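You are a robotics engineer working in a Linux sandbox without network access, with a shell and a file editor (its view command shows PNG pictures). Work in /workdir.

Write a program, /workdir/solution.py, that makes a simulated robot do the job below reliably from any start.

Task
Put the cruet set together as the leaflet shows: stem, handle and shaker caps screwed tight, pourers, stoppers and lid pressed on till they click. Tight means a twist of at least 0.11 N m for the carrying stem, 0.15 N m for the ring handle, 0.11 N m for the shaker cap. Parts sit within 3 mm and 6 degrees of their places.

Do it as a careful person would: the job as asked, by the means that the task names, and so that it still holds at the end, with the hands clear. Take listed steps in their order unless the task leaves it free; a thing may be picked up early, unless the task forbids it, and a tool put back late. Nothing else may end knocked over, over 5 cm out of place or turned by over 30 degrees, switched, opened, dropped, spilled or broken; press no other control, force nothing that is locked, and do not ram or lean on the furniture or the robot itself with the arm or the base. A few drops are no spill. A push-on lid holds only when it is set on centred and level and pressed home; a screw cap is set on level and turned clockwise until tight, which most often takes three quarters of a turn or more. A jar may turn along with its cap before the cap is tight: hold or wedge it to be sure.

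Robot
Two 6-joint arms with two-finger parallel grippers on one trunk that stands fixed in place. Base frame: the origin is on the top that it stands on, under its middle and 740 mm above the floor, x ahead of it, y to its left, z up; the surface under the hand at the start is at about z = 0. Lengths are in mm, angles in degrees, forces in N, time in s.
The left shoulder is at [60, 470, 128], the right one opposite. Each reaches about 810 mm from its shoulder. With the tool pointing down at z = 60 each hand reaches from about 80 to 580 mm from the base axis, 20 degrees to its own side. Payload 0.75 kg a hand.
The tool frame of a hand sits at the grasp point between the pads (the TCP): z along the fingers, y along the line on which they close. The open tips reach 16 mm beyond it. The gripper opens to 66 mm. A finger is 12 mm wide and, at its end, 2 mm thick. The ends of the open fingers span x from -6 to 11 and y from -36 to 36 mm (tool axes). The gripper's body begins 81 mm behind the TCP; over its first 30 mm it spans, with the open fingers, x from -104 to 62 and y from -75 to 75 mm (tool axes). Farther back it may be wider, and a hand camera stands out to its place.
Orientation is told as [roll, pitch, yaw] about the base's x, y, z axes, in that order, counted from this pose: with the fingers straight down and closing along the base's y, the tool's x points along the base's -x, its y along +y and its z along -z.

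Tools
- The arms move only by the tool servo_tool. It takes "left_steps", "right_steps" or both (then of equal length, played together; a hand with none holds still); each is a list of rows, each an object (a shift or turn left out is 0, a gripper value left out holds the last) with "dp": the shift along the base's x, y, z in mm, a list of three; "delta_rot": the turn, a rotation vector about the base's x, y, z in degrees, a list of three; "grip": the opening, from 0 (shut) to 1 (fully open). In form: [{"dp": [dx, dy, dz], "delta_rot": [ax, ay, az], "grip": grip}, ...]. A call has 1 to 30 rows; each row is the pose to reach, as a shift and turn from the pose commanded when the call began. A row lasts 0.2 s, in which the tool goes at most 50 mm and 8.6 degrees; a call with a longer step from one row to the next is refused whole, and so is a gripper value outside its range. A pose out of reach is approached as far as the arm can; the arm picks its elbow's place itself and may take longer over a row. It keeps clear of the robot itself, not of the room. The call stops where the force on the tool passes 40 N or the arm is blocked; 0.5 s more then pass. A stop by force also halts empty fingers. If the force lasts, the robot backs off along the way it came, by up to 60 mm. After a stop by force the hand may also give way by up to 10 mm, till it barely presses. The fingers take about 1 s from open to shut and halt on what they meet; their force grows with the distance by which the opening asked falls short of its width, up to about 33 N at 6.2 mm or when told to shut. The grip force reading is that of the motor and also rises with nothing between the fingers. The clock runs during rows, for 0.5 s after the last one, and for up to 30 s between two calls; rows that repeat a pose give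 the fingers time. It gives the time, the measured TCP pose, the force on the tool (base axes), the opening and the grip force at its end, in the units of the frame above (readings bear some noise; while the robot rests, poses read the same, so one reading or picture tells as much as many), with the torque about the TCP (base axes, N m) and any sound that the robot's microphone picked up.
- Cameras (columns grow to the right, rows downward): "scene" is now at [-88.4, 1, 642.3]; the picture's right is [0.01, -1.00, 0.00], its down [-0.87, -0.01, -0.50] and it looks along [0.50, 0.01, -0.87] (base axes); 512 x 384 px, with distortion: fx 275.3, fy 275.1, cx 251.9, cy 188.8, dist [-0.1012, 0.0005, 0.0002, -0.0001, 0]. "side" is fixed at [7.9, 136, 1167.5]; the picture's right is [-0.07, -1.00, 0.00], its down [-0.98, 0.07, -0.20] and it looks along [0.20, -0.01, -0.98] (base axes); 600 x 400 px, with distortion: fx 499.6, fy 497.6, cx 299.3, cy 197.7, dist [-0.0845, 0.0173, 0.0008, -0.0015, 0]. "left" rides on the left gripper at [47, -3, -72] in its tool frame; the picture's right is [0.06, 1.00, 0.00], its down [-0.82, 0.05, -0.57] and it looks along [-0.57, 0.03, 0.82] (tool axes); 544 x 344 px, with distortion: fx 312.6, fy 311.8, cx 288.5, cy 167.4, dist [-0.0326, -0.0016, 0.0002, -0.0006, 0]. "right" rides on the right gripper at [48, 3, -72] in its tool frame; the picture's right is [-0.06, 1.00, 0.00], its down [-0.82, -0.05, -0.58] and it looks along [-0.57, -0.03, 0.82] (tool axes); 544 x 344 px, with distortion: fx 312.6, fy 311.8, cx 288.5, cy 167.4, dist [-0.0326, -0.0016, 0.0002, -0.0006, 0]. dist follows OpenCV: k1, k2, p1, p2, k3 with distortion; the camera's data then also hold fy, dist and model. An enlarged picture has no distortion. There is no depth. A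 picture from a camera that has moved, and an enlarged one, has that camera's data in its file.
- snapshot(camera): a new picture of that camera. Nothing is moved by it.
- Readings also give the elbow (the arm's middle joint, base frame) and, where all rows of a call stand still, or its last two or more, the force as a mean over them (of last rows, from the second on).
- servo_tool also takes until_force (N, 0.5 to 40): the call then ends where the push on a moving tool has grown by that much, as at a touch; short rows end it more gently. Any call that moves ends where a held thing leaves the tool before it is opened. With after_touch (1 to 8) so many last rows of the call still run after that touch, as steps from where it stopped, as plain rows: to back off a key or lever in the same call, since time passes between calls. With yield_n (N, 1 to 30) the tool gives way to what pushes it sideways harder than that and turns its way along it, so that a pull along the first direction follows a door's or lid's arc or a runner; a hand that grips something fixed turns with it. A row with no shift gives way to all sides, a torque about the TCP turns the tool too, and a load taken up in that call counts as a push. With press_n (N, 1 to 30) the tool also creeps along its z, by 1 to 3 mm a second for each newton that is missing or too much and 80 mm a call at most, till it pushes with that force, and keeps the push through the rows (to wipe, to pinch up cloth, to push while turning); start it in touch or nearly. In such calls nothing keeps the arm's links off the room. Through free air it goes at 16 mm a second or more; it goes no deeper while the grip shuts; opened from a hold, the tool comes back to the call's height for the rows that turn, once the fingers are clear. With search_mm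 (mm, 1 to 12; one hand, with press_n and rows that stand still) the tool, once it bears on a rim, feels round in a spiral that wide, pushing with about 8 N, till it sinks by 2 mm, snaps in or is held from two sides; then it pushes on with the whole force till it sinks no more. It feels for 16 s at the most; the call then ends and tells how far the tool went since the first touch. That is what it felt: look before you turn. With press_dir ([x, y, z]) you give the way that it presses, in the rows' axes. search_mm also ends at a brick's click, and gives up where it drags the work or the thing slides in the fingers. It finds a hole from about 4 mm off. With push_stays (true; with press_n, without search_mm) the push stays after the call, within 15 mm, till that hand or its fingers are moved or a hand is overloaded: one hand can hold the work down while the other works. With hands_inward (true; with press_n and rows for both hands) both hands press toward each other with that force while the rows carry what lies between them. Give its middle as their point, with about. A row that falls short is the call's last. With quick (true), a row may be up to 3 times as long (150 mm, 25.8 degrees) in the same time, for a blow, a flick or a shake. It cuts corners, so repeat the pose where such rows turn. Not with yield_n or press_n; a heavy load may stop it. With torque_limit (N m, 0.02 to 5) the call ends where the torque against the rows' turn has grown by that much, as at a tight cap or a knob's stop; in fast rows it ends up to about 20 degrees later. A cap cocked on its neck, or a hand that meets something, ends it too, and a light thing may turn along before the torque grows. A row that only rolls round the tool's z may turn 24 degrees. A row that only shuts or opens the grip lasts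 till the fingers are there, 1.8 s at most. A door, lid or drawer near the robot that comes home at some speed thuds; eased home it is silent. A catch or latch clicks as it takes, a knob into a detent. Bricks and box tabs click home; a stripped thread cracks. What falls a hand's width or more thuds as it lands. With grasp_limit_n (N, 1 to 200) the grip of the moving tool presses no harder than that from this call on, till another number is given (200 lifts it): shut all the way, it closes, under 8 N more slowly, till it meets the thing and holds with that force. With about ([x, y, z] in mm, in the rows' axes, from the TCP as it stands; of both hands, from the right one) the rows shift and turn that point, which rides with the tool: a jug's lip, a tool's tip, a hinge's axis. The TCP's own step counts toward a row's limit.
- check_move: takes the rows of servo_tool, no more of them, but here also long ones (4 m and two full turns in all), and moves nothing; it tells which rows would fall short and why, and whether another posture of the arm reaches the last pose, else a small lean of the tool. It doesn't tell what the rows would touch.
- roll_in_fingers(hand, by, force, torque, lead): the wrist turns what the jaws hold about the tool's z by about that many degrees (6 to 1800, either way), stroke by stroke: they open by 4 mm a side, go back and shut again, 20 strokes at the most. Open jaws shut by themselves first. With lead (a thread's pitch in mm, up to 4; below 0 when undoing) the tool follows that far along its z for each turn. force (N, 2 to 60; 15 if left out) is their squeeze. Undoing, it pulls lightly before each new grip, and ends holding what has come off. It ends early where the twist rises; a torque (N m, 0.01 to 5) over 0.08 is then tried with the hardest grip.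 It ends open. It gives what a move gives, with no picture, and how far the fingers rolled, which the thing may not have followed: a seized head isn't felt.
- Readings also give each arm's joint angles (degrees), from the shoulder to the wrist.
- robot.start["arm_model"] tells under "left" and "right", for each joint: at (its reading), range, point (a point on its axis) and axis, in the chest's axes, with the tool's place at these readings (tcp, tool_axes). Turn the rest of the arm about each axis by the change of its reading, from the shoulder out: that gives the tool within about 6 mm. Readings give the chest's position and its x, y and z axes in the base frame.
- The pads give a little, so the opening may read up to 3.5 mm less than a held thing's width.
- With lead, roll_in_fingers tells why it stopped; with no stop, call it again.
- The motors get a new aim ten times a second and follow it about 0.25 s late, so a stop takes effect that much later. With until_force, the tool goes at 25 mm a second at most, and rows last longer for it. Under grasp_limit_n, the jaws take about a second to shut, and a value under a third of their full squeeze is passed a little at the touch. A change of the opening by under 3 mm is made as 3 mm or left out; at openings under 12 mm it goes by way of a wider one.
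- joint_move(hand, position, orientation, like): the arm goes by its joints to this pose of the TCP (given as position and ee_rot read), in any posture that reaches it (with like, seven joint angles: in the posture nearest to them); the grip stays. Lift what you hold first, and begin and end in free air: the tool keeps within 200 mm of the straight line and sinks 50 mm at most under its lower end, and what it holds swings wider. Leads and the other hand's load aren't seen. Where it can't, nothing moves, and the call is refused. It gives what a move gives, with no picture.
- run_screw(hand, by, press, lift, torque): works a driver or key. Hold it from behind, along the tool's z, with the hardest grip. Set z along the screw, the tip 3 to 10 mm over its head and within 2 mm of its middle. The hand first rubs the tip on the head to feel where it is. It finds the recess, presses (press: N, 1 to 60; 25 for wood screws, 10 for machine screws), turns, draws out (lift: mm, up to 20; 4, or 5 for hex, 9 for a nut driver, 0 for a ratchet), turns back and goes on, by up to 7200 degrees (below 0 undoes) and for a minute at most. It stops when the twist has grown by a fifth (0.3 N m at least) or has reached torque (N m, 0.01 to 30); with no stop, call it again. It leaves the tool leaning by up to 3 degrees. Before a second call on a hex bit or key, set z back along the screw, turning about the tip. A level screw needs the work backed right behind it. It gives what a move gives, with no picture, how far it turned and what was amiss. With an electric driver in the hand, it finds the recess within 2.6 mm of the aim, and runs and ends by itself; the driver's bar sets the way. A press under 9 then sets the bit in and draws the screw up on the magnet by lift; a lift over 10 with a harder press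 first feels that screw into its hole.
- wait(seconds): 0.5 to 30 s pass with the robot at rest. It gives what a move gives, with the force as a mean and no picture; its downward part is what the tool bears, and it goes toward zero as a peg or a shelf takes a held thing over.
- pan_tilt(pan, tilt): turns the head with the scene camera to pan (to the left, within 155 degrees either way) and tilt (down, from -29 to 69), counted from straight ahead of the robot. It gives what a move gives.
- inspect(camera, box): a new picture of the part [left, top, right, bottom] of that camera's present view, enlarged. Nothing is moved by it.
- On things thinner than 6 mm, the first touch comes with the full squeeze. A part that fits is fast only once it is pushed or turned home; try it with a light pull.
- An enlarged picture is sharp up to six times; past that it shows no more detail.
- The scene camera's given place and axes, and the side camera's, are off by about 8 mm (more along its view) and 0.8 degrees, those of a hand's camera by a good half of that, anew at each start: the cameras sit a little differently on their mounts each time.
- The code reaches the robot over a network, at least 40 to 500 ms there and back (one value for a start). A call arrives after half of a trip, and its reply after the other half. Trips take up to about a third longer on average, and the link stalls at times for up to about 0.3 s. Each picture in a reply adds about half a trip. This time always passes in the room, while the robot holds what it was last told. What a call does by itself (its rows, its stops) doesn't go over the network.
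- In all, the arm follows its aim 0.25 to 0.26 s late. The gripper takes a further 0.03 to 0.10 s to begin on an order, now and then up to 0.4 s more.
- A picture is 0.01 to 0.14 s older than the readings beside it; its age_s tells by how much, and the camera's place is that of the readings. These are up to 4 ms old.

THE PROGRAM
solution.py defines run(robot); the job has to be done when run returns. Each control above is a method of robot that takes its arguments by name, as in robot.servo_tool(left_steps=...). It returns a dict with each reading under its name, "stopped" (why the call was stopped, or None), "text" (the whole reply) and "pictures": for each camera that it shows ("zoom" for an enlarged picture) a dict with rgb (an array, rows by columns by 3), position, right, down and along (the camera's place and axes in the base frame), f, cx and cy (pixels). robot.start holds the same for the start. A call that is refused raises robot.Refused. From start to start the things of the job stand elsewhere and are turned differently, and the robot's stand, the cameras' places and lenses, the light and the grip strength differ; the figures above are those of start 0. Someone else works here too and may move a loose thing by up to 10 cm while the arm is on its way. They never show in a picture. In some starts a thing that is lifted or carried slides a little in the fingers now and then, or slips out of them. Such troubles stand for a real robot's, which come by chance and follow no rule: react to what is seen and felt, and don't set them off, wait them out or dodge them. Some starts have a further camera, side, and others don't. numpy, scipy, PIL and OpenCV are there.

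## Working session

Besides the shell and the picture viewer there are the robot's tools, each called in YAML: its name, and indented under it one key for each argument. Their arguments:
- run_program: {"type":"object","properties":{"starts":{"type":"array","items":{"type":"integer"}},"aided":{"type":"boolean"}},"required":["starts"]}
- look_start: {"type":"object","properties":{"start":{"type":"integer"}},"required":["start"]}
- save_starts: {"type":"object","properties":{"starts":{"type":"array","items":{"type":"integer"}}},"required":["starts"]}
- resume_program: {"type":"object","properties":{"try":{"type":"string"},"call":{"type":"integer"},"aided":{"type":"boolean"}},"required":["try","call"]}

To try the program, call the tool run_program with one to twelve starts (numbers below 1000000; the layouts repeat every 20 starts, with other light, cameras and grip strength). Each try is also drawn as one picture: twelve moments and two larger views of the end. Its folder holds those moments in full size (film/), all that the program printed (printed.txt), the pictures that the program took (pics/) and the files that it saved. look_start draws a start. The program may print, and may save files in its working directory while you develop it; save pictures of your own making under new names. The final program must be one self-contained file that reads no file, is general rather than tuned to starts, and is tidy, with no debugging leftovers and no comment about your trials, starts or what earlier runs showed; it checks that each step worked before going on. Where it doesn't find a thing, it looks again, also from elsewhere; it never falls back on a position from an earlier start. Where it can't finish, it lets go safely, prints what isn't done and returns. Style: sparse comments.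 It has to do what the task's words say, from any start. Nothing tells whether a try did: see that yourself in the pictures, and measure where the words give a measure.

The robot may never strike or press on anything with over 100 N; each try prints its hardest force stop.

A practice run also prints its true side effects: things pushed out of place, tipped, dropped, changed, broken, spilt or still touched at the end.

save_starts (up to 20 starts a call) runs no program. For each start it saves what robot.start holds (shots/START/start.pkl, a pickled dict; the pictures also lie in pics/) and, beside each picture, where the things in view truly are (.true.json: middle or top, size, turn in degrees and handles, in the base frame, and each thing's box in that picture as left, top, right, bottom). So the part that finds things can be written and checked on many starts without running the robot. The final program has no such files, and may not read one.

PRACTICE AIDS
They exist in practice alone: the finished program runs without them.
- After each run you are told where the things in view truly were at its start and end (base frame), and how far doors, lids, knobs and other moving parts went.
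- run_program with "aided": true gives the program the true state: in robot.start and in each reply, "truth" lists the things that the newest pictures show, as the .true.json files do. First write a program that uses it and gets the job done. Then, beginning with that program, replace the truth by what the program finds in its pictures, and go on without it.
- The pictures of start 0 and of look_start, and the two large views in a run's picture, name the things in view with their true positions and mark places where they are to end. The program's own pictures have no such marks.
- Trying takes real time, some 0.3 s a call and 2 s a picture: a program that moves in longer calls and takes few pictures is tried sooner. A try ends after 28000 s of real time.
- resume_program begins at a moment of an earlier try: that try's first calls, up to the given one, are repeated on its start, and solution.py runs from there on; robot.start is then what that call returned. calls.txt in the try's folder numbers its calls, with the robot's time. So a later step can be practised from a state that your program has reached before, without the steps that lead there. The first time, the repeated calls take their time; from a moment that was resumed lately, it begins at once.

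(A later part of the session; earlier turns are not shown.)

```bash
cd /workdir; cat src/see.py; cat stud.py
```

```text
# ---------------------------------------------------------------- finding things

GONE, SEEN, SURE = 0.2, 0.36, 0.62  # shares of a thing's outline that are found
TINTS = {  # hue and its tolerance, range of saturation, range of brightness; the most telling first
    'green': (102, 32, (0.42, 2), (0.1, 2)), 'red': (0, 17, (0.42, 2), (0.12, 2)),
    'blue': (222, 35, (0.13, 2), (0.1, 2)), 'black': (0, 360, (-1, 2), (-1, 0.4)),
    'wood': (33, 13, (0.33, 2), (0.15, 2)), 'steel': (0, 360, (-1, 0.3), (0.2, 0.88)),
    'grey': (0, 360, (-1, 0.2), (0.25, 0.8)), 'white': (0, 360, (-1, 0.17), (0.62, 9)),
    'pale': (0, 360, (-1, 0.3), (0.2, 9))}


def panorama(robot):
    """The work space as one picture, pieced together from enlargements of the head camera's view."""
    lens = robot.start['pictures']['scene']
    size = np.array(lens['rgb'].shape[1::-1])
    tiles = []
    for left, top in itertools.product((0.07, 0.333, 0.596), (0.17, 0.45)):
        box = np.r_[left, top, left + 1 / 3, top + 1 / 3] * np.r_[size, size]
        tiles.append(robot.inspect(camera='scene', box=[int(b) for b in box])['pictures']['zoom'])
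    return stitch(tiles)


def stitch(tiles, f=800.0):
    size = np.array(tiles[0]['rgb'].shape[1::-1])
    corners = np.array([(c - [t['cx'], t['cy']]) * f / t['f'] for t in tiles for c in (0 * size, size)])
    centre, whole = -corners.min(0), tuple(np.ptp(corners, axis=0).astype(int))
    ramps = [np.minimum(np.arange(n), np.arange(n)[::-1]).astype(np.float32) for n in size[::-1]]
    weight = np.minimum.outer(*ramps)[..., None] ** 2
    total = 0
    for t in tiles:
        k = f / t['f']
        M = np.column_stack([k * np.eye(2), centre - 0.5 - k * (np.array([t['cx'], t['cy']]) - 0.5)])
        total = total + cv2.warpAffine(np.dstack([t['rgb'] * weight, weight]), M, whole)
    rgb = (total[..., :3] / np.maximum(total[..., 3:], 1e-3)).astype(np.uint8)
    view = View({'rgb': rgb, 'f': f, 'cx': centre[0], 'cy': centre[1]}, camera_frame(tiles[0]))
    view.covered = cv2.dilate((total[..., 3] < 1).astype(np.uint8), np.ones((5, 5), np.uint8))
    return view


def changes(view, earlier):
    """A mask of where two views of the head camera differ, but for thin lines."""
    differs = (np.linalg.norm(view.smooth - earlier.smooth, axis=2) > 12).astype(np.uint8)
    return cv2.dilate(cv2.morphologyEx(differs, cv2.MORPH_OPEN, np.ones((5, 5))), np.ones((11, 11)))


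def stances(kind, toppled=False, askew=False):
    """The ways a thing may rest, as frames whose middle is over the origin; askew, it leans on an edge."""
    out = [standing([0, 0, 0], yaw) for yaw in np.arange(0, kind.period or 1, np.clip(500 / kind.radius, 8, 20))]
    bulk = [kind.bulk[0], (3.5, 14, 60)] if kind is RING else kind.bulk
    for tilt in [96 if kind is RING else 90] * toppled + ([18, 61, 127] if kind in POURERS else [18, 78, 108]) * askew:
        c, s = np.cos(np.radians(tilt)), np.sin(np.radians(tilt))
        rest = max(r * s + (kind.height / 2 - z) * c for r, *ends in bulk for z in ends)
        for yaw in np.arange(0, 360, np.clip(1000 / kind.height, 8, 20) / s):
            R = turn(yaw * Z) @ turn(tilt * Y) @ turn(90 * Z)
            out.append(frame(rest * Z - R[:, 2] * kind.height / 2, R))
    return out + [frame(kind.height * Z, DOWN)] * (toppled and kind in (CAP, LID, POT))


def rested(kind, T):
    """A fitted pose without the tilt and roll that only stand for its errors."""
    if abs(T[2, 2]) > 0.97:
        R = turn(bearing(T[:, 0]) * Z) @ turn(90 * stance(T) * X)
        return frame(apply(T, kind.grip_height * Z) - kind.grip_height * R[:, 2], R)
    level = unit(np.cross(Z, T[:3, 2]))
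    return frame(T[:3, 3], np.column_stack([level, np.cross(T[:3, 2], level), T[:3, 2]]))


def screens(thing, T, things):
    """The shapes that may hide parts of a thing at a pose."""
    return [(t.kind.shapes, t.pose) for t in things if t is not thing and t.kind is not TRAY
            and np.linalg.norm(t.middle[:2] - T[:2, 3]) < 110 + thing.kind.radius + 20 * (t.kind is BLOCK)]


def best_fit(view, kind, guesses, screen, search):
    """The best fit from several guesses, each a pose with its prior; a poor one is tried again from all around."""
    tries = [(refine([view], kind.shapes, T, prior, screen, search), T, prior) for T, prior in guesses]
    if len(tries) > 1: log('   options', [(round(o[0].share, 2), round(bearing(o[1][:, 2])) if abs(o[1][2, 2]) < .9 else round(o[1][2, 2])) for o in sorted(tries, key=lambda o: -o[0].share)[:6]])  # dev
    fit, T, prior = max(tries, key=lambda t: t[0].share)
    around = np.r_[[0 * Z], view.camera[:3, :3].T, -view.camera[:3, :3].T]
    for k, step in enumerate((2.5, 2, 4, 1.5)):
        starts = [shifted(fit.pose if k else T, step * d) for d in around if fit.share < SURE]
        fit = best_of(fit, *(refine([view], kind.shapes, T, prior, screen, 1.0, U) for U in starts))
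    return refine([view], kind.shapes, T, prior, screen, start=fit.pose)


def weigh(views, kind, T, screen):
    """Fits a thing from a rough pose to one view after another; returns the evidence for it, and the pose."""
    prior, evidence = belief([8, 8, 5], [7, 7, 12], pivot=T[:3, 2] * kind.height / 2), 0.0
    for view in views:
        fit = refine([view], kind.shapes, T, prior, screen, 5 if evidence else 15)
        if fit.share:
            evidence += fit.count * (fit.share - SEEN)
            T, prior = fit.pose, np.linalg.inv(np.linalg.inv(prior + fit.information) + np.eye(6))
    return evidence, T


def ground(spots, things):
    """The height of the level under each spot."""
    z = np.zeros(len(spots))
    for t in things:
        if t.kind in (TRAY, BLOCK):
            half, level = (TRAY_HALF, TRAY_FLOOR) if t.kind is TRAY else (BLOCK_HALF, BLOCK_TOP)
            z[np.all(np.abs((spots[:, :2] - t.pose[:2, 3]) @ t.pose[:2, :2]) < half, axis=1)] = level
    return z


class Finder:
    """Searches a view for things by their colours and outlines, among the things known so far."""

    def __init__(self, view):
        self.view, self.known = view, []
        self.tensors, self.masks = {}, {}
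        self.open = 1 - view.covered.astype(np.float32)
        pixels = view.smooth[::4, ::4][view.covered[::4, ::4] == 0]
        order = np.argsort(pixels.sum(1))
        white = pixels[order[int(0.9 * len(order)):int(0.97 * len(order))]].mean(0)
        self.hsv = cv2.cvtColor(view.smooth / np.maximum(white, 0.8 * white.max()), cv2.COLOR_RGB2HSV)

    def accept(self, thing):
        """Takes a thing as known, so that its colour and its edges are not claimed again."""
        self.known.append(thing)
        view, kind = self.view, thing.kind
        width = view.f / np.linalg.norm(thing.middle - view.camera[:3, 3])
        for uv in view.edges(kind.shapes, thing.pose, spacing=2)[1]:
            cv2.circle(self.open, uv.astype(int).tolist(), int(3 * width + 0.5), 0, -1)
        for r, low, high in kind.bulk if kind not in (BLOCK, TRAY, RING) else ():
            uv = view.project(apply(thing.pose, np.r_[circle(r, low, 3)[0], circle(r, high, 3)[0]]))
            cv2.fillConvexPoly(self.open, cv2.convexHull(np.clip(uv, -9000, 9000).astype(np.int32)), 0)

    def mask(self, tint):
        if tint not in self.masks:
            hue, tolerance, *ranges = TINTS[tint]
            inside = [(tolerance - np.abs(wrap(self.hsv[..., 0] - hue))) / 10]
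            for k, (low, high) in enumerate(ranges, 1):
                inside += [(self.hsv[..., k] - low) / 0.1, (high - self.hsv[..., k]) / 0.1]
            self.masks[tint] = np.clip(np.min(inside, axis=0) + 0.5, 0, 1).astype(np.float32)
        return self.masks[tint]

    def tensor(self, blur):
        """How strongly each pixel lies on an edge, by direction."""
        blur = 1.5 ** round(np.log(max(blur, 1.0)) / np.log(1.5))
        if blur not in self.tensors:
            smooth = cv2.GaussianBlur(self.view.smooth, (0, 0), 0.5 * blur)
            gx, gy = (cv2.Sobel(smooth, cv2.CV_32F, *d) / 8 * blur ** 0.5 for d in ((1, 0), (0, 1)))
            tensor = np.dstack([(gx * gx).sum(2), 2 * (gx * gy).sum(2), (gy * gy).sum(2)])
            tensor = cv2.GaussianBlur(tensor * (self.view.covered == 0)[..., None], (0, 0), 0.7 * blur)
            self.tensors[blur] = tensor / (tensor[..., :1] + tensor[..., 2:] + 14)
        return self.tensors[blur] * self.open[..., None]

    def spots(self, thing, low, high, step):
        """The places between two corners where a thing could rest."""
        spots = np.stack(np.meshgrid(*(np.arange(a, b, step) for a, b in zip(low, high))), -1).reshape(-1, 2)
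        spots = np.column_stack([spots, ground(spots, self.known)])
        flat = (BLOCK, CUP, TRAY) if thing.held_before else (BLOCK, CUP)
        room = Room(FIXTURES + [p for t in self.known if t.kind not in flat for p in t.prisms()[2 * (t.kind is TRAY):]])
        gaps = np.concatenate([room.gaps(part) for part in np.array_split(spots, 1 + len(spots) // 2000)])
        keep = gaps > min(0.6 * thing.kind.radius, 9)
        for spot in thing.not_at:
            keep &= np.linalg.norm(spots[:, :2] - spot[:2], axis=1) > 15
        if thing.kind in (BLOCK, TRAY) or thing.tint == 'wood':
            keep &= spots[:, 2] < (1 if thing.kind in (BLOCK, TRAY) else BLOCK_TOP)
        return spots[keep]

    def candidates(self, thing, poses, low, high):
        """The poses, best first, at which a thing's outline and colour roughly suit the picture."""
        view, kind = self.view, thing.kind
        step = float(np.clip(kind.radius / 12, 2.5, 9))
        distance = np.linalg.norm(np.r_[(low + high) / 2, 0] - view.camera[:3, 3])
        size = step * view.f / distance
        tensor, mask = self.tensor(0.5 * size), self.mask(thing.tint) * self.open
        spots = self.spots(thing, low, high, step)
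        uv = view.project(spots + apply(poses[0], kind.core)[:, 2].mean() * Z).astype(int)
        spots, uv = spots[view.clear(uv)], uv[view.clear(uv)]
        spots = spots[cv2.blur(mask, (int(20 * size),) * 2)[uv[:, 1], uv[:, 0]] > 0.04]
        cells = np.floor((spots[:, :2] - low) / (0.2 * distance + 6 * step)) @ [1, 1000]
        found = []
        for cell, T in itertools.product(np.unique(cells), poses):
            places = spots[cells == cell]
            colour = view.sample(view.project(places[:, None] + apply(T, kind.core)), mask).mean(1)
            places, colour = places[colour > 0.3], colour[colour > 0.3]
            P = []
            if len(places):
                P, _, normal = view.edges(kind.shapes, shifted(T, places[np.argmax(colour)]), spacing=1.5 * size)
            if len(P) < 8:
                continue
            every = len(P) // 60 + 1
            P, (nx, ny) = P[::every], normal[::every].T
            t = view.sample(view.project(places[:, None] + apply(T, P)), tensor)
            across = np.maximum((t * np.column_stack([nx * nx, nx * ny, ny * ny])).sum(2), 0)
            score = (across ** 2 / (t[..., 0] + t[..., 2] + 1e-3)).mean(1) + 0.3 * colour
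            for _ in range(2):
                k = np.argmax(score)
                found.append((score[k], shifted(T, places[k])))
                score = np.where(np.linalg.norm(places - places[k], axis=1) < 3 * step, -1, score)
        return [T for score, T in sorted(found, key=lambda f: -f[0]) if score > 0]

    def judge(self, thing, T, search=0.0, among=None):
        """Fits a thing from a rough pose; the fit's share then counts the colour too."""
        view, kind, others = self.view, thing.kind, screens(thing, T, among or self.known)
        fallen = T[2, 2] < 0.97 and kind not in TIPPY
        if kind in (BLOCK, TRAY):
            prior = belief(12, [1, 1, 8])
            for _ in range(2):
                T = view.on_table(refine([view], kind.shapes, T, prior, others, 14).pose)
        else:
            rise, tilt = (4, 6) if fallen else (1, 0.4)
            prior = belief([4, 4, rise], [tilt, tilt, 8], pivot=T[:3, 2] * kind.height / 2)
        fit = refine([view], kind.shapes, T, prior, others, search)
        core = apply(fit.pose, kind.core)
        uv = view.project(core)
        seen = view.clear(uv)
        for shapes, U in others:
            seen &= ~hidden(shapes, apply(inv(U), core), apply(inv(U), view.camera[:3, 3]), 0)
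        colour = (view.sample(uv, self.mask(thing.tint)) * seen).sum() / max(seen.sum(), 0.5 * len(seen))
        uv = view.edges(kind.shapes, fit.pose, others)[1]
        unclaimed = view.sample(uv, self.open).mean() if len(uv) else 0.0
        likely = 1.0 if not fallen else (0.8 if thing.held_before else 0.6) - 0.12 * (0.17 < abs(fit.pose[2, 2]) < 0.97)
        fit.share *= min(1.0, colour + 0.35) * min(1.0, unclaimed + 0.35) * likely
        return fit

    def locate(self, thing, poses, low, high, tries=8):
        """The best fit of a thing between two corners."""
        best, tried = Fit(None, 0.0, 0), []
        for T in self.candidates(thing, poses, np.array(low), np.array(high)):
            if len(tried) < tries and not any(np.abs(pose_gap(T, U) / [8, 8, 8, 25, 25, 25]).max() < 1 for U in tried):
                tried.append(T)
                best = best_of(best, self.judge(thing, T))
        return best
"""offline test of study(): python3 stud.py k n [filter]"""
from svy import *
def loadstudy(path):
    D=pickle.load(open(path,'rb')); views=[]
    for d in D['views']:
        v=View(dict(rgb=cv2.imdecode(d['jpg'],1),f=d['f'],cx=d['centre'][0]+.5,cy=d['centre'][1]+.5),d['camera']); v.covered=cv2.imdecode(d['covered'],0); views.append(v)
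    j=bench(); poses={n:T for n,k,T in D['things']}; j.block.pose=poses['block']
    for t,T in zip(j.trays,[T for n,k,T in D['things'] if n=='tray']): t.pose=T
    for t,T in zip(j.cups,[T for n,k,T in D['things'] if n=='cup']): t.pose=T
    for n,p in j.parts.items(): p.pose=poses.get(n)
    p=j.parts[D['name']]; p.held_before=True; j.setbacks=1
    t=min(D['truth'][ALIAS.get(p.name,p.name)],key=lambda t:np.linalg.norm(p.middle-t['centre']))
    return j,p,views,t
def study(path):
    j,p,views,t=loadstudy(path); it=iter(views+[None]*3); j.peer=lambda *a: next(it); t0=time.process_time(); LOG.clear(); G['STUDIED']=lambda *a:''
    try: j.study(p)
    except Setback: return j,p,views,f'LOST {LOG[-1]} true {t["centre"]} t{t["tilt"]}'
    e=p.middle-t['centre']; tilt=angle(p.pose[:3,2],Z); ok=np.linalg.norm(e)<8 and abs(tilt-t['tilt'])<6
    return j,p,views,f'{"ok" if ok else "OFF"} {LOG[-1]} err {e.round()} tilt {tilt:.0f}/{t["tilt"]} yaw {bearing(p.pose[:,2]):.0f}/{t["yaw"]} cpu {time.process_time()-t0:.0f}'
def sheet_of(items,out,scale=.7,fit=True):
    ims=[]
    for path in items:
        j,p,views,text=study(path) if fit else (*loadstudy(path)[:3],'')
        print(path[14:],text)
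        for v in views: ims.append(draw(v,[(p.kind.shapes,p.pose,(255,0,255))] if fit and p.pose is not None else []))
    mont(ims,out,3,scale)
def tp(run,n): return f'/workdir/runs/{run}/fits/t{n:04d}.pkl'
if __name__=='__main__':
    k,n=(int(a) for a in sys.argv[1:3])
    ps=[p for p in sorted(glob.glob('/workdir/runs/0*/fits/t*.pkl')) if len(sys.argv)<4 or re.search(sys.argv[3],p+' '+pickle.load(open(p,'rb'))['name'])]
    for path in ps[k::n]: print(path[14:].replace('_start',' ').replace('/fits/t',' ')[:-4],study(path)[3],flush=True)
```

```bash
cd /workdir; cat src/model.py
```

```text
# ---------------------------------------------------------------- the things

BLOCK_TOP, POCKET_FLOOR, TRAY_FLOOR, TRAY_RIM = 35.0, 13.0, 4.0, 17.0
BLOCK_HALF, TRAY_HALF = np.array([105.0, 75.0]), np.array([135.0, 105.0])
SEATS = {'oil cruet': (-63.0, 36.0), 'vinegar cruet': (63.0, 36.0), 'stem': (0.0, 36.0),
         'salt shaker': (-66.0, -33.0), 'pepper shaker': (66.0, -33.0), 'pot': (0.0, -33.0)}
POCKETS = [lambda step: circle(28.3, BLOCK_TOP, step, SEATS['oil cruet']),
           lambda step: circle(25.3, BLOCK_TOP, step, SEATS['vinegar cruet']),
           lambda step: circle(16.7, BLOCK_TOP, step, SEATS['pot']),
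           lambda step: rectangle(17.8, 17.8, BLOCK_TOP, step, SEATS['salt shaker']),
           lambda step: rectangle(17.8, 17.8, BLOCK_TOP, step, SEATS['pepper shaker'])]


class Kind:
    """A kind of thing, standing on its own origin.

    bulk: sections as (radius, bottom, top); hold: height and width of the grip;
    period: after how many degrees it looks the same again, 0 if it is round;
    core: points inside the part that has its colour, by default inside the widest section.
    """

    def __init__(self, shapes, bulk, hold=(0, 0), period=0, core=None):
        self.shapes, self.bulk, self.period = shapes, bulk, period
        self.grip_height, self.width = hold
        self.height, self.radius = bulk[-1][2], max(b[0] for b in bulk)
        corner = 1.35 if period == 90 else 1.0
        self.points = np.concatenate([circle(r * corner, z, 8.0)[0] for r, low, high in bulk
                                      for z in np.linspace(low, high, 2 + int((high - low) / 20))])
        self.core = filling(*max(bulk)) if core is None else core


def box_points(low, high, step):
    axes = [np.linspace(a, b, 2 + int((b - a) / step)) for a, b in zip(low, high)]
    pts = np.array(list(itertools.product(*axes)))
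    return pts[np.any((pts == low) | (pts == high), axis=1)]


def filling(r, low, high):
    return np.concatenate([circle(0.8 * r, z, r)[0] for z in np.linspace(low + 2, high - 2, 4)])


def sheet(half_x, half_y, z):
    return np.array([(x * half_x, y * half_y, z) for x in np.linspace(-1, 1, 7) for y in np.linspace(-1, 1, 5)])


def bottle(r, shoulder_z, neck, neck_z, bore, height, label, grip):
    rise = neck_z - shoulder_z
    curve = [(r + (neck - r) * k, shoulder_z + rise * t, 0)
             for t, k in ((0, 0), (0.24, 0.05), (0.55, 0.55), (0.77, 0.88), (1, 1))]
    shape = Lathe([(r - 1.5, 0, 0), (r, 1.5, 0), *curve, (neck, height - 1, 0), (neck - 1, height, 1)],
                  rings=[(bore, height), *((r + 0.1, z) for z in label)])
    bulk = [(r + 0.3, 0, shoulder_z + 10), (0.72 * r, shoulder_z + 10, neck_z - 8), (neck + 0.3, neck_z - 8, height)]
    return Kind([shape], bulk, hold=(grip, 2 * r))


def pourer(cork, spout):
    shape = Lathe([(cork - 1.1, 0, 0), (cork, 1.1, 0), (cork, 12.1, 0), (13.45, 12.1, 1), (13.45, 22.9, 0),
                   (13.2, 23.1, 1), (spout, 23.1, 0), (spout, 36.3, 1), (spout - 1, 37.3, 1)])
    return Kind([shape], [(cork, 0, 12.1), (13.4, 12.1, 23.1), (spout, 23.1, 37.3)], hold=(18, 26.8))


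def stopper(bore):
    return Kind([Lathe([(8, 0, 1), (8, 18.3, 0), (6, 21.6, 1)], rings=[(bore, 0)])], [(8, 0, 21.6)], hold=(12, 16))


OIL = bottle(27.45, 59.3, 12.4, 92.4, 9.05, 105, (44, 59.3), 42)
VINEGAR = bottle(24.45, 49.2, 10.9, 79.5, 7.6, 92, (31, 47.1), 38)
POURERS = OIL_POURER, VINEGAR_POURER = pourer(8.1, 4.0), pourer(6.6, 3.25)
STOPPERS = OIL_STOPPER, VINEGAR_STOPPER = stopper(4.4), stopper(3.7)
SHAKER = Kind([Slab(16.9, 16.9, 2, 0, 50), Lathe([(12.1, 50, 1), (12.1, 60, 0), (11, 62, 1)], rings=[(8.85, 62)])],
              [(17, 0, 50), (12.2, 50, 62)], hold=(43, 33.8), period=90)
POT = Kind([Lathe([(16, 0, 0), (16, 70, 1)], rings=[(12.8, 70)])], [(16.2, 0, 70)], hold=(57, 32))
STEM = Kind([Lathe([(11, 0, 0), (11, 14, 0), (8, 18.5, 0), (8, 119.5, 0), (7.4, 120.1, 1), (2.9, 120.1, 0),
                    (2.9, 129.4, 0), (2.3, 130, 1)])], [(11, 0, 16), (8, 16, 130)], hold=(52, 16),
            core=filling(6, 0, 120))
CAP = Kind([Lathe([(15, 0, 0), (15, 12, 0), (13, 14.6, 1)])], [(15.1, 0, 14.6)], hold=(8.5, 30))
LID = Kind([Lathe([(12.5, 0, 0), (12.5, 8, 0), (17, 8, 1), (17, 17.3, 0), (16.5, 18.5, 0), (15.3, 19, 0)])],
           [(12.5, 0, 8), (17, 8, 19)], hold=(14, 34))
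RING = Kind([Lathe([(9, 0, 0), (9, 13, 0), (5, 15, 0), (5, 17, 0)]), Hoop(19, 3.5, 37)],
            [(9, 0, 14), (23, 14, 60)], hold=(8.5, 18), period=180,
            core=circle(19, 0, 8)[0][:, [0, 2, 1]] + 37 * Z)
HOOP = Kind(RING.shapes, RING.bulk, hold=(37, 45), period=180)
CUP = Kind([Lathe([(10.3, 0, 0), (10.3, 13, 1)], rings=[(6.8, 13)])], [(10.3, 0, 13)])
BLOCK = Kind([Slab(*BLOCK_HALF, 8, 0, BLOCK_TOP, POCKETS),
              Lathe([(2.9, BLOCK_TOP, 0), (2.9, 46, 1)], at=SEATS['stem'])],
             [(105, 0, BLOCK_TOP)], period=360, core=sheet(97, 67, BLOCK_TOP))
TRAY = Kind([Slab(*TRAY_HALF, 12, TRAY_RIM - 1, TRAY_RIM)], [(135, 0, TRAY_RIM)], period=180, core=sheet(122, 92, 10))
PEGS = [(0, 0, 0), *itertools.product((-90, 90), (-61, 61), (0,))]
VESSELS, TIPPY = (OIL, VINEGAR, SHAKER, POT), (*POURERS, *STOPPERS)
BLOCK.points = box_points([*-BLOCK_HALF, 0], [*BLOCK_HALF, BLOCK_TOP], 40)
FIXTURES = [(0, 0, 0, 0, 0, 58, 30), (-20, 0, 0, 20, 0, 32, 700),
            *((*shoulder(hand)[:2], 0, 0, 0, r, top) for hand in SIDE for r, top in ((115, 25), (98, 190)))]


def pinch(kind, in_hand):
    """Height and width of the grip on a thing that lies so in the hand: across it, or from end to end."""
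    return (kind.height / 2, kind.height) if abs(in_hand[1, 2]) > 0.7 else (kind.grip_height, kind.width)


class Thing:
    """A thing on the table. Once it sits on a base, place is its pose in the base's frame."""

    def __init__(self, name, kind, tint):
        self.name, self.kind, self.tint = name, kind, tint
        self.pose = self.base = self.place = self.seat = None
        self.turned, self.snapped, self.held_before, self.done = 0.0, False, False, False
        self.not_at, self.idle, self.twists, self.last_at = [], [], [], 280 * X

    @property
    def middle(self):
        return apply(self.pose, self.kind.height / 2 * Z)

    def lose(self):
        self.last_at, self.pose = self.middle, None

    def prisms(self):
        """Its bulk as upright prisms: middle x, y, heading, half length, half width, rounding, top."""
        T = self.pose
        if self.kind is BLOCK:
            stud = apply(T, [*SEATS['stem'], 46])
            return [(*T[:2, 3], bearing(T[:, 0]), 97, 67, 8, T[2, 3] + BLOCK_TOP), (*stud[:2], 0, 0, 0, 3, stud[2])]
        if self.kind is TRAY:
            out = [(*T[:2, 3], bearing(T[:, 0]), *TRAY_HALF, 0, TRAY_FLOOR - 3),
                   (*T[:2, 3], 0, 0, 0, 1, TRAY_FLOOR + 5)]
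            for s, across in itertools.product((-1, 1), np.eye(2)):
                edge = apply(T, np.r_[s * (TRAY_HALF - 2) * across, 0])
                out.append((*edge[:2], bearing(T[:, 0]), *TRAY_HALF * (1 - across), 2, TRAY_RIM))
            return out
        out = []
        for i, (r, low, high) in enumerate(self.kind.bulk):
            c = apply(T, (low + high) / 2 * Z)
            if stance(T) == 1:
                out.append((*c[:2], bearing(T[:, 2]), (high - low) / 2, r, 0, c[2] + r))
            else:
                half = r - 2 if self.kind.period == 90 and i == 0 else 0
                out.append((*c[:2], bearing(T[:, 0]), half, half, r - half, c[2] + (high - low) / 2))
        return out


# ---------------------------------------------------------------- the hand

TIP = 16.4
FINGER = np.array([(TIP, -1.5, 8.5, 1.7), (-10, -11, 13.5, 14), (-50, -26, 24, 30), (-81, -30, 30, 30)])
HOUSINGS = [((-32, -75, -115), (32, 75, -80)), ((35, -14, -95), (62, 14, -58)),
            ((-104, -45, -150), (-30, 45, -81)), ((-35, -35, -235), (35, 35, -115))]


def finger_points(width, levels=(TIP, 13, 9, 4, -2, -9, -17, -26, -36, -47, -58, -70)):
    out = []
    for z in levels:
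        back, front, thick = (np.interp(-z, -FINGER[:, 0], FINGER[:, k]) for k in (1, 2, 3))
        out += [(x, s * (width / 2 + y), z) for s in (-1, 1) for y in (0, thick)
                for x in np.linspace(back, front, 3 if z > -20 else 5)]
    return np.array(out)


HOUSING = np.concatenate([box_points(low, high, step) for (low, high), step in zip(HOUSINGS, (13, 11, 15, 24))])


class Fingers:
    """The edges of the fingertips that a hand's camera sees, in the tool's frame."""

    def __init__(self, width):
        self.half = width / 2 - 0.12

    def inside(self, p, margin):
        return np.zeros(p.shape[:-1], bool)

    def contour(self, eye, step):
        path = np.array([(-14.4, 3.6, -19.6), (-1.5, 0, TIP), (8.5, 0, TIP), (8.5, 1.7, TIP), (13.4, 13.8, -9.6)])
        path = path + self.half * Y
        return join([line(a * (1, s, 1), b * (1, s, 1), step) for s in (-1, 1) for a, b in zip(path, path[1:])])
```

```bash
cd /workdir; cat src/fit.py
```

```text
# ---------------------------------------------------------------- shapes

class Lathe:
    """Solid of revolution; the outline runs from the bottom up as (radius, height, crisp edge)."""

    def __init__(self, outline, rings=(), at=(0.0, 0.0)):
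        self.r, self.z, self.crisp = np.array(outline, float).T
        self.rings, self.at = rings, np.array([*at, 0.0])
        self.rising = self.z + 1e-6 * np.arange(len(self.z))

    def inside(self, p, margin):
        p = p - self.at
        z = p[..., 2]
        return ((z > self.z[0] - margin) & (z < self.z[-1] + margin)
                & (np.hypot(p[..., 0], p[..., 1]) < np.interp(z, self.rising, self.r) + margin))

    def contour(self, eye, step):
        eye = eye - self.at
        r, z = np.r_[0, self.r, 0], np.r_[self.z[0], self.z, self.z[-1]]
        dr, dz = np.diff(r), np.diff(z)
        rho, facing = max(np.hypot(eye[0], eye[1]), 1e-6), np.arctan2(eye[1], eye[0])
        out = [circle(rr, zz, step) for rr, zz in self.rings]
        for i in range(1, len(r) - 1):
            P, D = circle(r[i], z[i], step)
            toward = (P[:, :2] @ eye[:2]) / r[i] - r[i]
            below, above = (dz[k] * toward - dr[k] * (eye[2] - z[i]) > 0 for k in (i - 1, i))
            keep = (below | above) if self.crisp[i - 1] else (below ^ above)
            out.append((P[keep], D[keep]))
            c = (r[i] - dr[i] / dz[i] * (z[i] - eye[2])) / rho if dz[i] > 1e-6 else 2
            if abs(c) < 1:
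                for a in facing + np.array([-1, 1]) * np.arccos(c):
                    u = np.array([np.cos(a), np.sin(a), 0])
                    out.append(line(u * r[i] + Z * z[i], u * r[i + 1] + Z * z[i + 1], step))
        P, D = join(out)
        return P + self.at, D


class Slab:
    """Upright box with rounded corners."""

    def __init__(self, half_x, half_y, corner, low, high, lines=()):
        self.half, self.corner, self.low, self.high = np.array([half_x, half_y]), corner, low, high
        self.lines = lines

    def inside(self, p, margin):
        over = np.maximum(np.abs(p[..., :2]) - (self.half - self.corner), 0)
        return ((p[..., 2] > self.low - margin) & (p[..., 2] < self.high + margin)
                & (np.hypot(over[..., 0], over[..., 1]) < self.corner + margin))

    def contour(self, eye, step):
        out = [make(step) for make in self.lines]
        for z in (self.low, self.high):
            P, D = rectangle(*self.half, z, step, trim=self.corner)
            seen = (np.cross(D, Z) * (eye - P)).sum(1) > 0
            keep = seen | ((eye[2] > z) == (z == self.high))
            out.append((P[keep], D[keep]))
        posts = np.array([[1, 1], [-1, 1], [-1, -1], [1, -1]]) * (self.half - self.corner)
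        ahead = unit(-eye[:2])
        across = np.array([-ahead[1], ahead[0]])
        if np.any(np.abs(eye[:2]) > self.half):
            for s in (-1, 1):
                rel = posts - eye[:2]
                k = np.argmax(np.arctan2(s * rel @ across, rel @ ahead))
                c = posts[k] + s * self.corner * unit([-rel[k, 1], rel[k, 0]])
                out.append(line(np.r_[c, self.low + 1], np.r_[c, self.high - 1], step))
        return join(out)


class Hoop:
    """Torus that stands in the x-z plane."""

    def __init__(self, radius, tube, height):
        self.radius, self.tube, self.height = radius, tube, height

    def inside(self, p, margin):
        return np.hypot(np.hypot(p[..., 0], p[..., 2] - self.height) - self.radius, p[..., 1]) < self.tube + margin

    def contour(self, eye, step):
        C, D = (v[:, [0, 2, 1]] for v in circle(self.radius, 0, step))
        C = C + Z * self.height
        rays = (C - eye) / np.linalg.norm(C - eye, axis=1)[:, None]
        n = np.cross(D, rays)
        slant = np.linalg.norm(n, axis=1)
        keep = slant > 0.35
        out = [(C[keep] + s * self.tube * n[keep] / slant[keep, None], D[keep]) for s in (-1, 1)]
        for i in np.flatnonzero(~keep & (slant <= np.roll(slant, 1)) & (slant < np.roll(slant, -1))):
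            side = unit(np.cross(rays[i], Y))
            P, along = (v @ [side, np.cross(rays[i], side), rays[i]] for v in circle(self.tube, 0, step / 2))
            out.append((C[i] + P, along))
        return join(out)


def circle(r, z, step, at=(0.0, 0.0)):
    a = np.linspace(0, 2 * np.pi, max(8, int(2 * np.pi * r / step)), endpoint=False)
    c, s = np.cos(a), np.sin(a)
    return np.column_stack([at[0] + r * c, at[1] + r * s, z + 0 * a]), np.column_stack([-s, c, 0 * a])


def line(a, b, step):
    n = max(1, int(round(np.linalg.norm(b - a) / step)))
    return a + np.outer((np.arange(n) + 0.5) / n, b - a), np.tile(unit(b - a), (n, 1))


def rectangle(hx, hy, z, step, at=(0.0, 0.0), trim=1.5):
    c = np.array([[hx, hy, z], [-hx, hy, z], [-hx, -hy, z], [hx, -hy, z]]) + [*at, 0]
    return join([line(a + trim * unit(b - a), b - trim * unit(b - a), step) for a, b in zip(c, np.roll(c, -1, 0))])


def join(pieces):
    return np.concatenate([p for p, _ in pieces]), np.concatenate([d for _, d in pieces])


MARCH = np.array([1, 2, 3.5, 5, 7, 10, 13, 17, 21, 26, 32, 39, 47, 56, 66, 78, 92, 108, 126])


def hidden(shapes, P, eye, margin):
    """Which points the shapes hide; each ray is probed near its point and where it passes the shapes."""
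    rays = eye - P
    rays /= np.linalg.norm(rays, axis=1)[:, None]
    lead = np.maximum(-(P * rays).sum(1, keepdims=True) - 25, 0)
    steps = np.c_[MARCH + 0 * lead, MARCH + lead] if lead.max(initial=0) > 15 else MARCH[None]
    pts = P[:, None] + steps[..., None] * rays[:, None]
    return np.any([s.inside(pts, margin).any(1) for s in shapes], axis=0)


def outline(shapes, eye, step):
    """Edge points and their directions, as seen from an eye in the thing's own frame."""
    P, D = join([s.contour(eye, step) for s in shapes])
    keep = ~hidden(shapes, P, eye, -0.25)
    return P[keep], D[keep]


# ---------------------------------------------------------------- pictures and edge fitting

class View:
    """An undistorted picture with its camera frame and a mask of what the fingers cover."""

    def __init__(self, picture, camera):
        self.rgb = picture['rgb']
        self.f, self.centre = picture['f'], np.array([picture['cx'], picture['cy']]) - 0.5
        self.size = np.array(self.rgb.shape[1::-1])
        self.camera = camera
        self.smooth = cv2.GaussianBlur(self.rgb.astype(np.float32), (0, 0), 0.8)
        self.covered = np.zeros(self.rgb.shape[:2], np.uint8)

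    def pixel(self, pts):
        """Pixels of points given in the camera's frame."""
        return self.f * pts[..., :2] / np.maximum(pts[..., 2:], 1.0) + self.centre

    def project(self, pts):
        return self.pixel(apply(inv(self.camera), pts))

    def on_table(self, T):
        """A fitted pose moved along the line of sight till it stands on the table."""
        eye = self.camera[:3, 3]
        return standing(eye + (T[:3, 3] - eye) * eye[2] / (eye[2] - T[2, 3]), bearing(T[:, 0]))

    def clear(self, uv, border=3):
        ok = np.all((uv > border) & (uv < self.size - 1 - border), axis=-1)
        i = np.clip(uv, 0, self.size - 1).astype(int)
        return ok & (self.covered[i[..., 1], i[..., 0]] == 0)

    def sample(self, uv, image=None):
        image = self.smooth if image is None else image
        flat = uv.reshape(-1, uv.shape[-2], 2).astype(np.float32)
        out = cv2.remap(image, flat, None, cv2.INTER_LINEAR, borderMode=cv2.BORDER_REPLICATE)
        return out.reshape(uv.shape[:-1] + image.shape[2:])

    def edges(self, shapes, T, others=(), spacing=5.0):
        """Visible edge points of a thing at pose T: own coordinates, pixels and picture normals."""
        M = inv(self.camera) @ T
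        P, D = outline(shapes, inv(M)[:3, 3], max(0.5, spacing * max(M[2, 3], 60) / self.f))
        uv = self.pixel(apply(M, P))
        along = self.pixel(apply(M, P + 0.2 * D)) - uv
        size = np.linalg.norm(along, axis=1)
        keep = self.clear(uv) & (size > 0.03 * self.f / max(M[2, 3], 60)) & (apply(M, P)[:, 2] > 20)
        for other, U in others:
            if keep.any():
                back = inv(U)
                keep[keep] = ~hidden(other, apply(back @ T, P[keep]), apply(back, self.camera[:3, 3]), 1.2)
        along = along[keep] / size[keep, None]
        return P[keep], uv[keep], np.column_stack([-along[:, 1], along[:, 0]])

    def glare(self, shapes, T):
        """The share of a thing's outline that lies where the picture is overexposed."""
        uv = self.edges(shapes, T)[1]
        return np.mean(self.sample(uv).min(1) > 245) if len(uv) else 0.0

    def profiles(self, uv, normal, reach):
        """Edge strength along each normal, from -reach to reach pixels."""
        steps = np.arange(-reach - 1, reach + 2.0)
        along = np.column_stack([normal[:, 1], -normal[:, 0]])
        line_pts = uv[:, None] + steps[None, :, None] * normal[:, None]
        colour = sum(self.sample(line_pts + k * along[:, None]) for k in (-1.5, 0, 1.5)) / 3
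        strength = np.linalg.norm(colour[:, 2:] - colour[:, :-2], axis=2) / 2
        return strength * self.clear(line_pts[:, 1:-1], 1)

    def match(self, uv, normal, reach):
        """Offset of the likeliest edge along each normal, and how far it can be trusted."""
        g = self.profiles(uv, normal, reach + 1)
        mid = g[:, 1:-1]
        offsets = np.arange(-reach, reach + 1.0)
        peak = (mid >= g[:, :-2]) & (mid > g[:, 2:])
        merit = peak * mid / (mid + 10) * np.exp(-0.5 * (offsets / (0.6 * reach)) ** 2)
        k, rows = merit.argmax(1), np.arange(len(g))
        a, b, c = g[rows, k], g[rows, k + 1], g[rows, k + 2]
        fine = 0.5 * (a - c) / np.minimum(a - 2 * b + c, -1e-6)
        return offsets[k] + np.clip(fine, -0.5, 0.5), (merit[rows, k] > 0) * b * b / (b * b + 25)

    def best_shift(self, uv, normal, reach):
        """The shift in the picture that puts the most edge under the given edge points."""
        stride = max(1.0, reach / 22)
        blur = cv2.GaussianBlur(self.smooth, (0, 0), 0.6 * stride)
        gx, gy = (cv2.Sobel(blur, cv2.CV_32F, *d) / 8 * stride ** 0.5 for d in ((1, 0), (0, 1)))
        free = (self.covered == 0).astype(np.float32)
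        tensor = np.dstack([(gx * gx).sum(2), 2 * (gx * gy).sum(2), (gy * gy).sum(2)]) * free[..., None]
        every = max(1, len(uv) // 160)
        uv, normal = uv[::every], normal[::every]
        grid = np.arange(-reach, reach + 0.1, stride)
        shifts = np.stack(np.meshgrid(grid, grid), -1).reshape(-1, 2)
        t = self.sample(uv[None] + shifts[:, None], tensor)
        across = (t * np.column_stack([normal[:, 0] ** 2, normal[:, 0] * normal[:, 1], normal[:, 1] ** 2])).sum(2)
        total = t[..., 0] + t[..., 2]
        score = (np.maximum(across, 0) ** 2 / (total + 1e-3) / (total + 16)).mean(1)
        return shifts[np.argmax(score - 0.04 * (shifts ** 2).sum(1) / reach ** 2)]


class Fit:
    """A fitted pose, with the share of edge points that were found and their number."""

    def __init__(self, pose, share, count, information=None):
        self.pose, self.share, self.count, self.information = pose, share, count, information


def best_of(*fits):
    return max(fits, key=lambda fit: fit.share)


def belief(shift, rotation, axes=np.eye(3), pivot=np.zeros(3)):
    """Information matrix of a pose known to so many mm and degrees along given axes, about a pivot."""
    sigma = np.r_[np.broadcast_to(shift, 3), np.broadcast_to(rotation, 3)]
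    lever = np.eye(6)
    lever[:3, 3:] = np.radians(np.cross(np.eye(3), pivot)).T
    A = np.kron(np.eye(2), axes.T) @ lever
    return A.T @ np.diag(1.0 / sigma ** 2) @ A


def pixel_rates(view, T, P):
    """Pixels per mm of shift and per degree of turn of a thing, for each of its points."""
    arm = P @ T[:3, :3].T
    c = apply(inv(view.camera), arm + T[:3, 3])
    d = np.zeros((len(P), 2, 3))
    d[:, 0, 0] = d[:, 1, 1] = view.f / c[:, 2]
    d[:, :, 2] = -view.f * c[:, :2] / c[:, 2:] ** 2
    d = d @ view.camera[:3, :3].T
    return np.concatenate([d, np.radians(np.cross(arm[:, None], d))], axis=2)


def refine(views, shapes, guess, prior, others=(), search=0.0, start=None):
    """Fits a thing's pose to the edges in the views; search is how many mm the guess may be off."""
    T = guess if start is None else start
    main = views[0]
    if search:
        P, uv, normal = main.edges(shapes, T, others)
        if len(P) < 12:
            return Fit(T, 0.0, 0)
        depth = apply(inv(main.camera) @ T, P)[:, 2].mean()
        shift = main.best_shift(uv, normal, max(4.0, search * main.f / depth))
        J = pixel_rates(main, T, P).mean(0)
        T = step_pose(T, np.linalg.solve(4 * J.T @ J + prior, 4 * J.T @ shift))
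    share = count = 0
    H = np.zeros((6, 6))
    for reach in (12, 8, 5, 3, 3):
        found = []
        for view in views:
            P, uv, normal = view.edges(shapes, T, others)
            if len(P):
                offset, trust = view.match(uv, normal, reach)
                found.append((view, P, uv + offset[:, None] * normal, normal, trust))
        count = sum(len(f[1]) for f in found)
        if count < 12:
            return Fit(T, 0.0, count)
        trust = np.concatenate([f[4] for f in found])
        for width in (0.6 * reach, 0.35 * reach, 0.25 * reach):
            J = np.concatenate([(pixel_rates(v, T, P) * n[..., None]).sum(1) for v, P, _, n, _ in found])
            miss = np.concatenate([((aim - v.project(apply(T, P))) * n).sum(1) for v, P, aim, n, _ in found])
            w = trust / (1 + (miss / width) ** 2) ** 2 * min(0.5, 60.0 / count)
            H = J.T @ (J * w[:, None])
            T = step_pose(T, np.linalg.solve(H + prior, J.T @ (w * miss) - prior @ pose_gap(T, guess)))
        share = float(np.mean(trust * np.exp(-0.5 * (miss / 1.2) ** 2)))
    return Fit(T, share, count, H)
```

```bash
cd /workdir; python3 build.py src/devhook.py >/dev/null; ls runs/031_*/fits/t*.pkl | wc -l; (timeout 560 python3 stud.py 0 2 > tmp/s0.txt 2>&1 &); timeout 560 python3 stud.py 1 2 > tmp/s1.txt 2>&1; sleep 5; sort tmp/s0.txt tmp/s1.txt | cut -c1-150
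```

```text
91
031 1000 0087 ok STUDY stem  239 1  err [ 2. -3.  0.] tilt 0/0 yaw 0/-85.0 cpu 19
031 1000 0273 ok STUDY oil cruet  407 0  err [ 3. -3.  0.] tilt 0/0 yaw 0/-119.0 cpu 19
031 1000 0378 ok STUDY vinegar cruet  367 91  err [-2. -2. -0.] tilt 91/90 yaw 169/80.0 cpu 25
031 1000 0443 ok STUDY oil pourer  227 63  err [ 1. -4. -1.] tilt 63/63 yaw -175/-59.0 cpu 9
031 1000 0547 ok STUDY vinegar pourer  241 58  err [-1. -4. -0.] tilt 58/58 yaw -77/-11.0 cpu 9
031 1000 0644 ok STUDY oil stopper  166 90  err [ 1. -3. -4.] tilt 90/90 yaw 144/-125.0 cpu 8
031 1000 0764 ok STUDY vinegar stopper  174 90  err [-2. -6. -3.] tilt 90/90 yaw 115/-155.0 cpu 7
031 1000 0871 ok STUDY salt shaker  242 81  err [ 2. -3. -1.] tilt 81/82 yaw -0/1.0 cpu 15
031 1000 0937 ok STUDY pepper shaker  271 90  err [-4. -6. -2.] tilt 90/90 yaw -99/-9.0 cpu 15
031 1000 1002 ok STUDY salt cap  196 0  err [ 1. -3. -0.] tilt 0/0 yaw 0/-116.0 cpu 8
031 1000 1117 ok STUDY pepper cap  200 0  err [-3. -1. -0.] tilt 0/0 yaw 0/-86.0 cpu 9
031 1000 1236 ok STUDY pot  269 82  err [ 1. -3. -2.] tilt 82/82 yaw 126/-137.0 cpu 12
031 1000 1328 ok STUDY lid  178 1  err [-2. -2. -1.] tilt 0/0 yaw 0/-91.0 cpu 10
031 1000 1742 ok STUDY lid  177 1  err [-1. -2. -1.] tilt 0/0 yaw 0/-61.0 cpu 11
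031 1000 2347 ok STUDY lid  175 1  err [-1. -2. -1.] tilt 0/0 yaw 0/47.0 cpu 10
031 1000 3003 ok STUDY ring  166 82  err [ 0. -7.  0.] tilt 82/82 yaw 35/-64.0 cpu 11
031 1003 0086 OFF STUDY stem  85 78  err [ 4. 12.  2.] tilt 78/100 yaw 98/12.0 cpu 21
031 1003 0184 ok STUDY stem  245 101  err [ 6.  1. -1.] tilt 101/101 yaw -81/12.0 cpu 19
031 1003 0347 ok STUDY oil cruet  374 0  err [ 5.  1. -0.] tilt 0/0 yaw 0/-116.0 cpu 23
031 1003 0443 ok STUDY vinegar cruet  361 93  err [ 3. -4. -1.] tilt 93/92 yaw -37/59.0 cpu 20
031 1003 0543 ok STUDY oil pourer  221 64  err [ 4.  0. -1.] tilt 64/64 yaw 169/-29.0 cpu 9
031 1003 0624 ok STUDY vinegar pourer  236 92  err [ 1. -1. -2.] tilt 92/92 yaw 157/69.0 cpu 9
031 1003 0725 ok STUDY oil stopper  147 91  err [ 2.  0. -4.] tilt 91/90 yaw -43/48.0 cpu 8
031 1003 0826 ok STUDY vinegar stopper  150 89  err [ 3. -3. -4.] tilt 89/88 yaw 163/77.0 cpu 8
031 1003 0912 ok STUDY salt shaker  285 1  err [4. 0. 0.] tilt 0/0 yaw 0/-64.0 cpu 13
031 1003 0994 ok STUDY salt shaker  260 1  err [ 5. -0. -1.] tilt 0/0 yaw 0/170.0 cpu 16
031 1003 1058 ok STUDY pepper shaker  217 88  err [ 1. -1. -3.] tilt 88/90 yaw -77/-168.0 cpu 15
031 1003 1144 ok STUDY salt cap  160 0  err [ 4. -0. -0.] tilt 0/0 yaw 0/-107.0 cpu 7
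031 1003 1258 ok STUDY pepper cap  187 0  err [ 1.  1. -0.] tilt 0/0 yaw 0/-79.0 cpu 9
031 1003 1368 ok STUDY pot  207 92  err [ 5. -2. -1.] tilt 92/90 yaw 18/-73.0 cpu 11
031 1003 1460 ok STUDY lid  178 2  err [ 3.  1. -0.] tilt 0/2 yaw 0/-76.0 cpu 10
031 1003 1831 ok STUDY lid  182 0  err [ 2.  0. -1.] tilt 0/0 yaw 0/-34.0 cpu 10
031 1003 2446 ok STUDY lid  180 0  err [ 2. -1. -1.] tilt 0/0 yaw 0/168.0 cpu 12
031 1003 3090 ok STUDY ring  118 109  err [ 1.  2. -3.] tilt 109/108 yaw -9/-52.0 cpu 12
031 1003 3118 ok STUDY ring  117 109  err [ 1.  2. -3.] tilt 109/109 yaw -13/-60.0 cpu 11
031 1003 3143 ok STUDY ring  180 108  err [ 2. -4. -3.] tilt 108/109 yaw 35/-60.0 cpu 12
031 1009 0087 LOST STUDY stem  -46 88  true [340.0, 80.0, 36.0] t67
031 1009 0103 OFF STUDY stem  12 79  err [  9.  -7. -11.] tilt 79/67 yaw -90/-158.0 cpu 18
031 1009 0119 LOST STUDY stem  -58 91  true [340.0, 80.0, 36.0] t67
031 1009 0135 ok STUDY stem  181 67  err [6. 3. 2.] tilt 67/67 yaw -94/-158.0 cpu 18
031 1009 0164 LOST STUDY stem  -49 83  true [336.0, 80.0, 36.0] t66
031 1009 0180 LOST STUDY stem  -25 78  true [336.0, 80.0, 36.0] t66
031 1009 0196 ok STUDY stem  158 67  err [6. 3. 1.] tilt 67/66 yaw -94/-137.0 cpu 16
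031 1009 0334 ok STUDY oil cruet  319 1  err [2. 3. 3.] tilt 0/0 yaw 0/-100.0 cpu 20
031 1009 0414 ok STUDY vinegar cruet  376 0  err [4. 1. 3.] tilt 0/0 yaw 0/-127.0 cpu 19
031 1009 0503 ok STUDY oil pourer  158 64  err [ 2.  0. -1.] tilt 64/64 yaw 61/-42.0 cpu 7
031 1009 0591 ok STUDY vinegar pourer  247 92  err [ 4.  2. -0.] tilt 92/92 yaw -48/-141.0 cpu 8
031 1009 0684 ok STUDY oil stopper  157 90  err [ 1.  3. -2.] tilt 90/90 yaw -116/154.0 cpu 6
031 1009 0772 ok STUDY vinegar stopper  158 92  err [ 7. -1. -2.] tilt 92/90 yaw -175/94.0 cpu 7
031 1009 0877 LOST STUDY salt shaker  -37 89  true [253.0, 337.0, 25.0] t90
031 1009 0891 ok STUDY salt shaker  39 89  err [1. 0. 1.] tilt 89/90 yaw -3/-94.0 cpu 13
031 1009 0916 LOST STUDY salt shaker  -23 89  true [255.0, 343.0, 27.0] t90
031 1009 0930 LOST STUDY salt shaker  -19 88  true [255.0, 343.0, 27.0] t90
031 1009 0944 LOST STUDY salt shaker  -54 92  true [255.0, 343.0, 27.0] t90
031 1009 0960 LOST STUDY salt shaker  -73 110  true [255.0, 343.0, 27.0] t90
031 1009 0974 LOST STUDY salt shaker  -89 93  true [255.0, 343.0, 27.0] t90
031 1009 1012 ok STUDY pepper shaker  316 68  err [ 4. -0. -0.] tilt 68/71 yaw -88/-176.0 cpu 13
031 1009 1088 OFF STUDY pepper cap  92 1  err [5. 1. 3.] tilt 0/180 yaw 0/88.0 cpu 7
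031 1009 1513 ok STUDY pepper cap  98 175  err [4. 1. 1.] tilt 180/180 yaw 83/-80.0 cpu 7
031 1009 1653 ok STUDY pepper cap  135 90  err [2. 2. 1.] tilt 90/90 yaw -120/-30.0 cpu 7
031 1009 1714 OFF STUDY pepper cap  107 179  err [-4. 11. -7.] tilt 180/142 yaw 100/-155.0 cpu 7
031 1009 1861 OFF STUDY pepper cap  13 106  err [ 30. -62. -30.] tilt 106/0 yaw -85/-27.0 cpu 5
031 1009 1884 OFF STUDY pepper cap  11 84  err [ 32. -63. -27.] tilt 84/0 yaw 94/-27.0 cpu 5
031 1009 1928 ok STUDY pot  220 89  err [6. 4. 0.] tilt 89/90 yaw 34/123.0 cpu 13
031 1009 1993 OFF STUDY lid  77 13  err [ 6. -0. -5.] tilt 0/154 yaw 0/117.0 cpu 9
031 1009 2175 OFF STUDY lid  137 1  err [ 6.  2. -6.] tilt 0/180 yaw 0/37.0 cpu 6
031 1009 2347 ok STUDY ring  213 1  err [5. 1. 1.] tilt 0/0 yaw 0/-93.0 cpu 11
031 1016 0087 OFF STUDY stem  81 92  err [17.  6. -1.] tilt 92/98 yaw -132/148.0 cpu 19
031 1016 0232 ok STUDY oil cruet  387 0  err [ 4. -0. -1.] tilt 0/0 yaw 0/-99.0 cpu 21
031 1016 0261 ok STUDY oil cruet  377 0  err [ 4.  0. -1.] tilt 0/0 yaw 0/-105.0 cpu 22
031 1016 0326 ok STUDY vinegar cruet  294 109  err [ 3. -2. -2.] tilt 109/110 yaw 9/-75.0 cpu 21
031 1016 0413 LOST STUDY oil pourer  -86 65  true [388.0, 190.0, 19.0] t63
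031 1016 0427 ok STUDY oil pourer  267 63  err [ 3. -0. -2.] tilt 63/63 yaw -158/-44.0 cpu 9
031 1016 0587 ok STUDY vinegar pourer  252 1  err [ 3. -2. -2.] tilt 0/0 yaw 0/-85.0 cpu 9
031 1016 0669 ok STUDY oil stopper  107 90  err [ 3. -1. -2.] tilt 90/90 yaw -148/-58.0 cpu 6
031 1016 0746 ok STUDY vinegar stopper  130 91  err [ 4. -3. -3.] tilt 91/90 yaw 170/-101.0 cpu 6
031 1016 0765 ok STUDY vinegar stopper  129 92  err [ 4. -3. -3.] tilt 92/90 yaw 174/-97.0 cpu 5
031 1016 0864 ok STUDY salt shaker  192 89  err [ 3. -1. -3.] tilt 89/90 yaw -74/63.0 cpu 13
031 1016 0949 ok STUDY pepper shaker  268 74  err [ 3. -2. -2.] tilt 74/75 yaw -86/-88.0 cpu 12
031 1016 0963 ok STUDY pepper shaker  292 75  err [ 3. -2. -2.] tilt 75/75 yaw -86/-88.0 cpu 13
031 1016 0977 ok STUDY pepper shaker  285 75  err [ 3. -2. -2.] tilt 75/75 yaw -86/-88.0 cpu 13
031 1016 0991 ok STUDY pepper shaker  292 75  err [ 3. -2. -2.] tilt 75/75 yaw -86/-88.0 cpu 13
031 1016 1005 ok STUDY pepper shaker  292 75  err [ 3. -2. -2.] tilt 75/75 yaw -86/-88.0 cpu 14
031 1016 1019 ok STUDY pepper shaker  285 75  err [ 3. -2. -2.] tilt 75/75 yaw -86/-88.0 cpu 13
031 1016 1047 ok STUDY pepper shaker  292 75  err [ 3. -2. -2.] tilt 75/75 yaw -86/-88.0 cpu 13
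031 1016 1209 ok STUDY pot  289 1  err [ 4. -1.  1.] tilt 0/0 yaw 0/-101.0 cpu 9
031 1016 1356 ok STUDY ring  233 85  err [ 4. -2. -2.] tilt 85/85 yaw 49/-42.0 cpu 10
```

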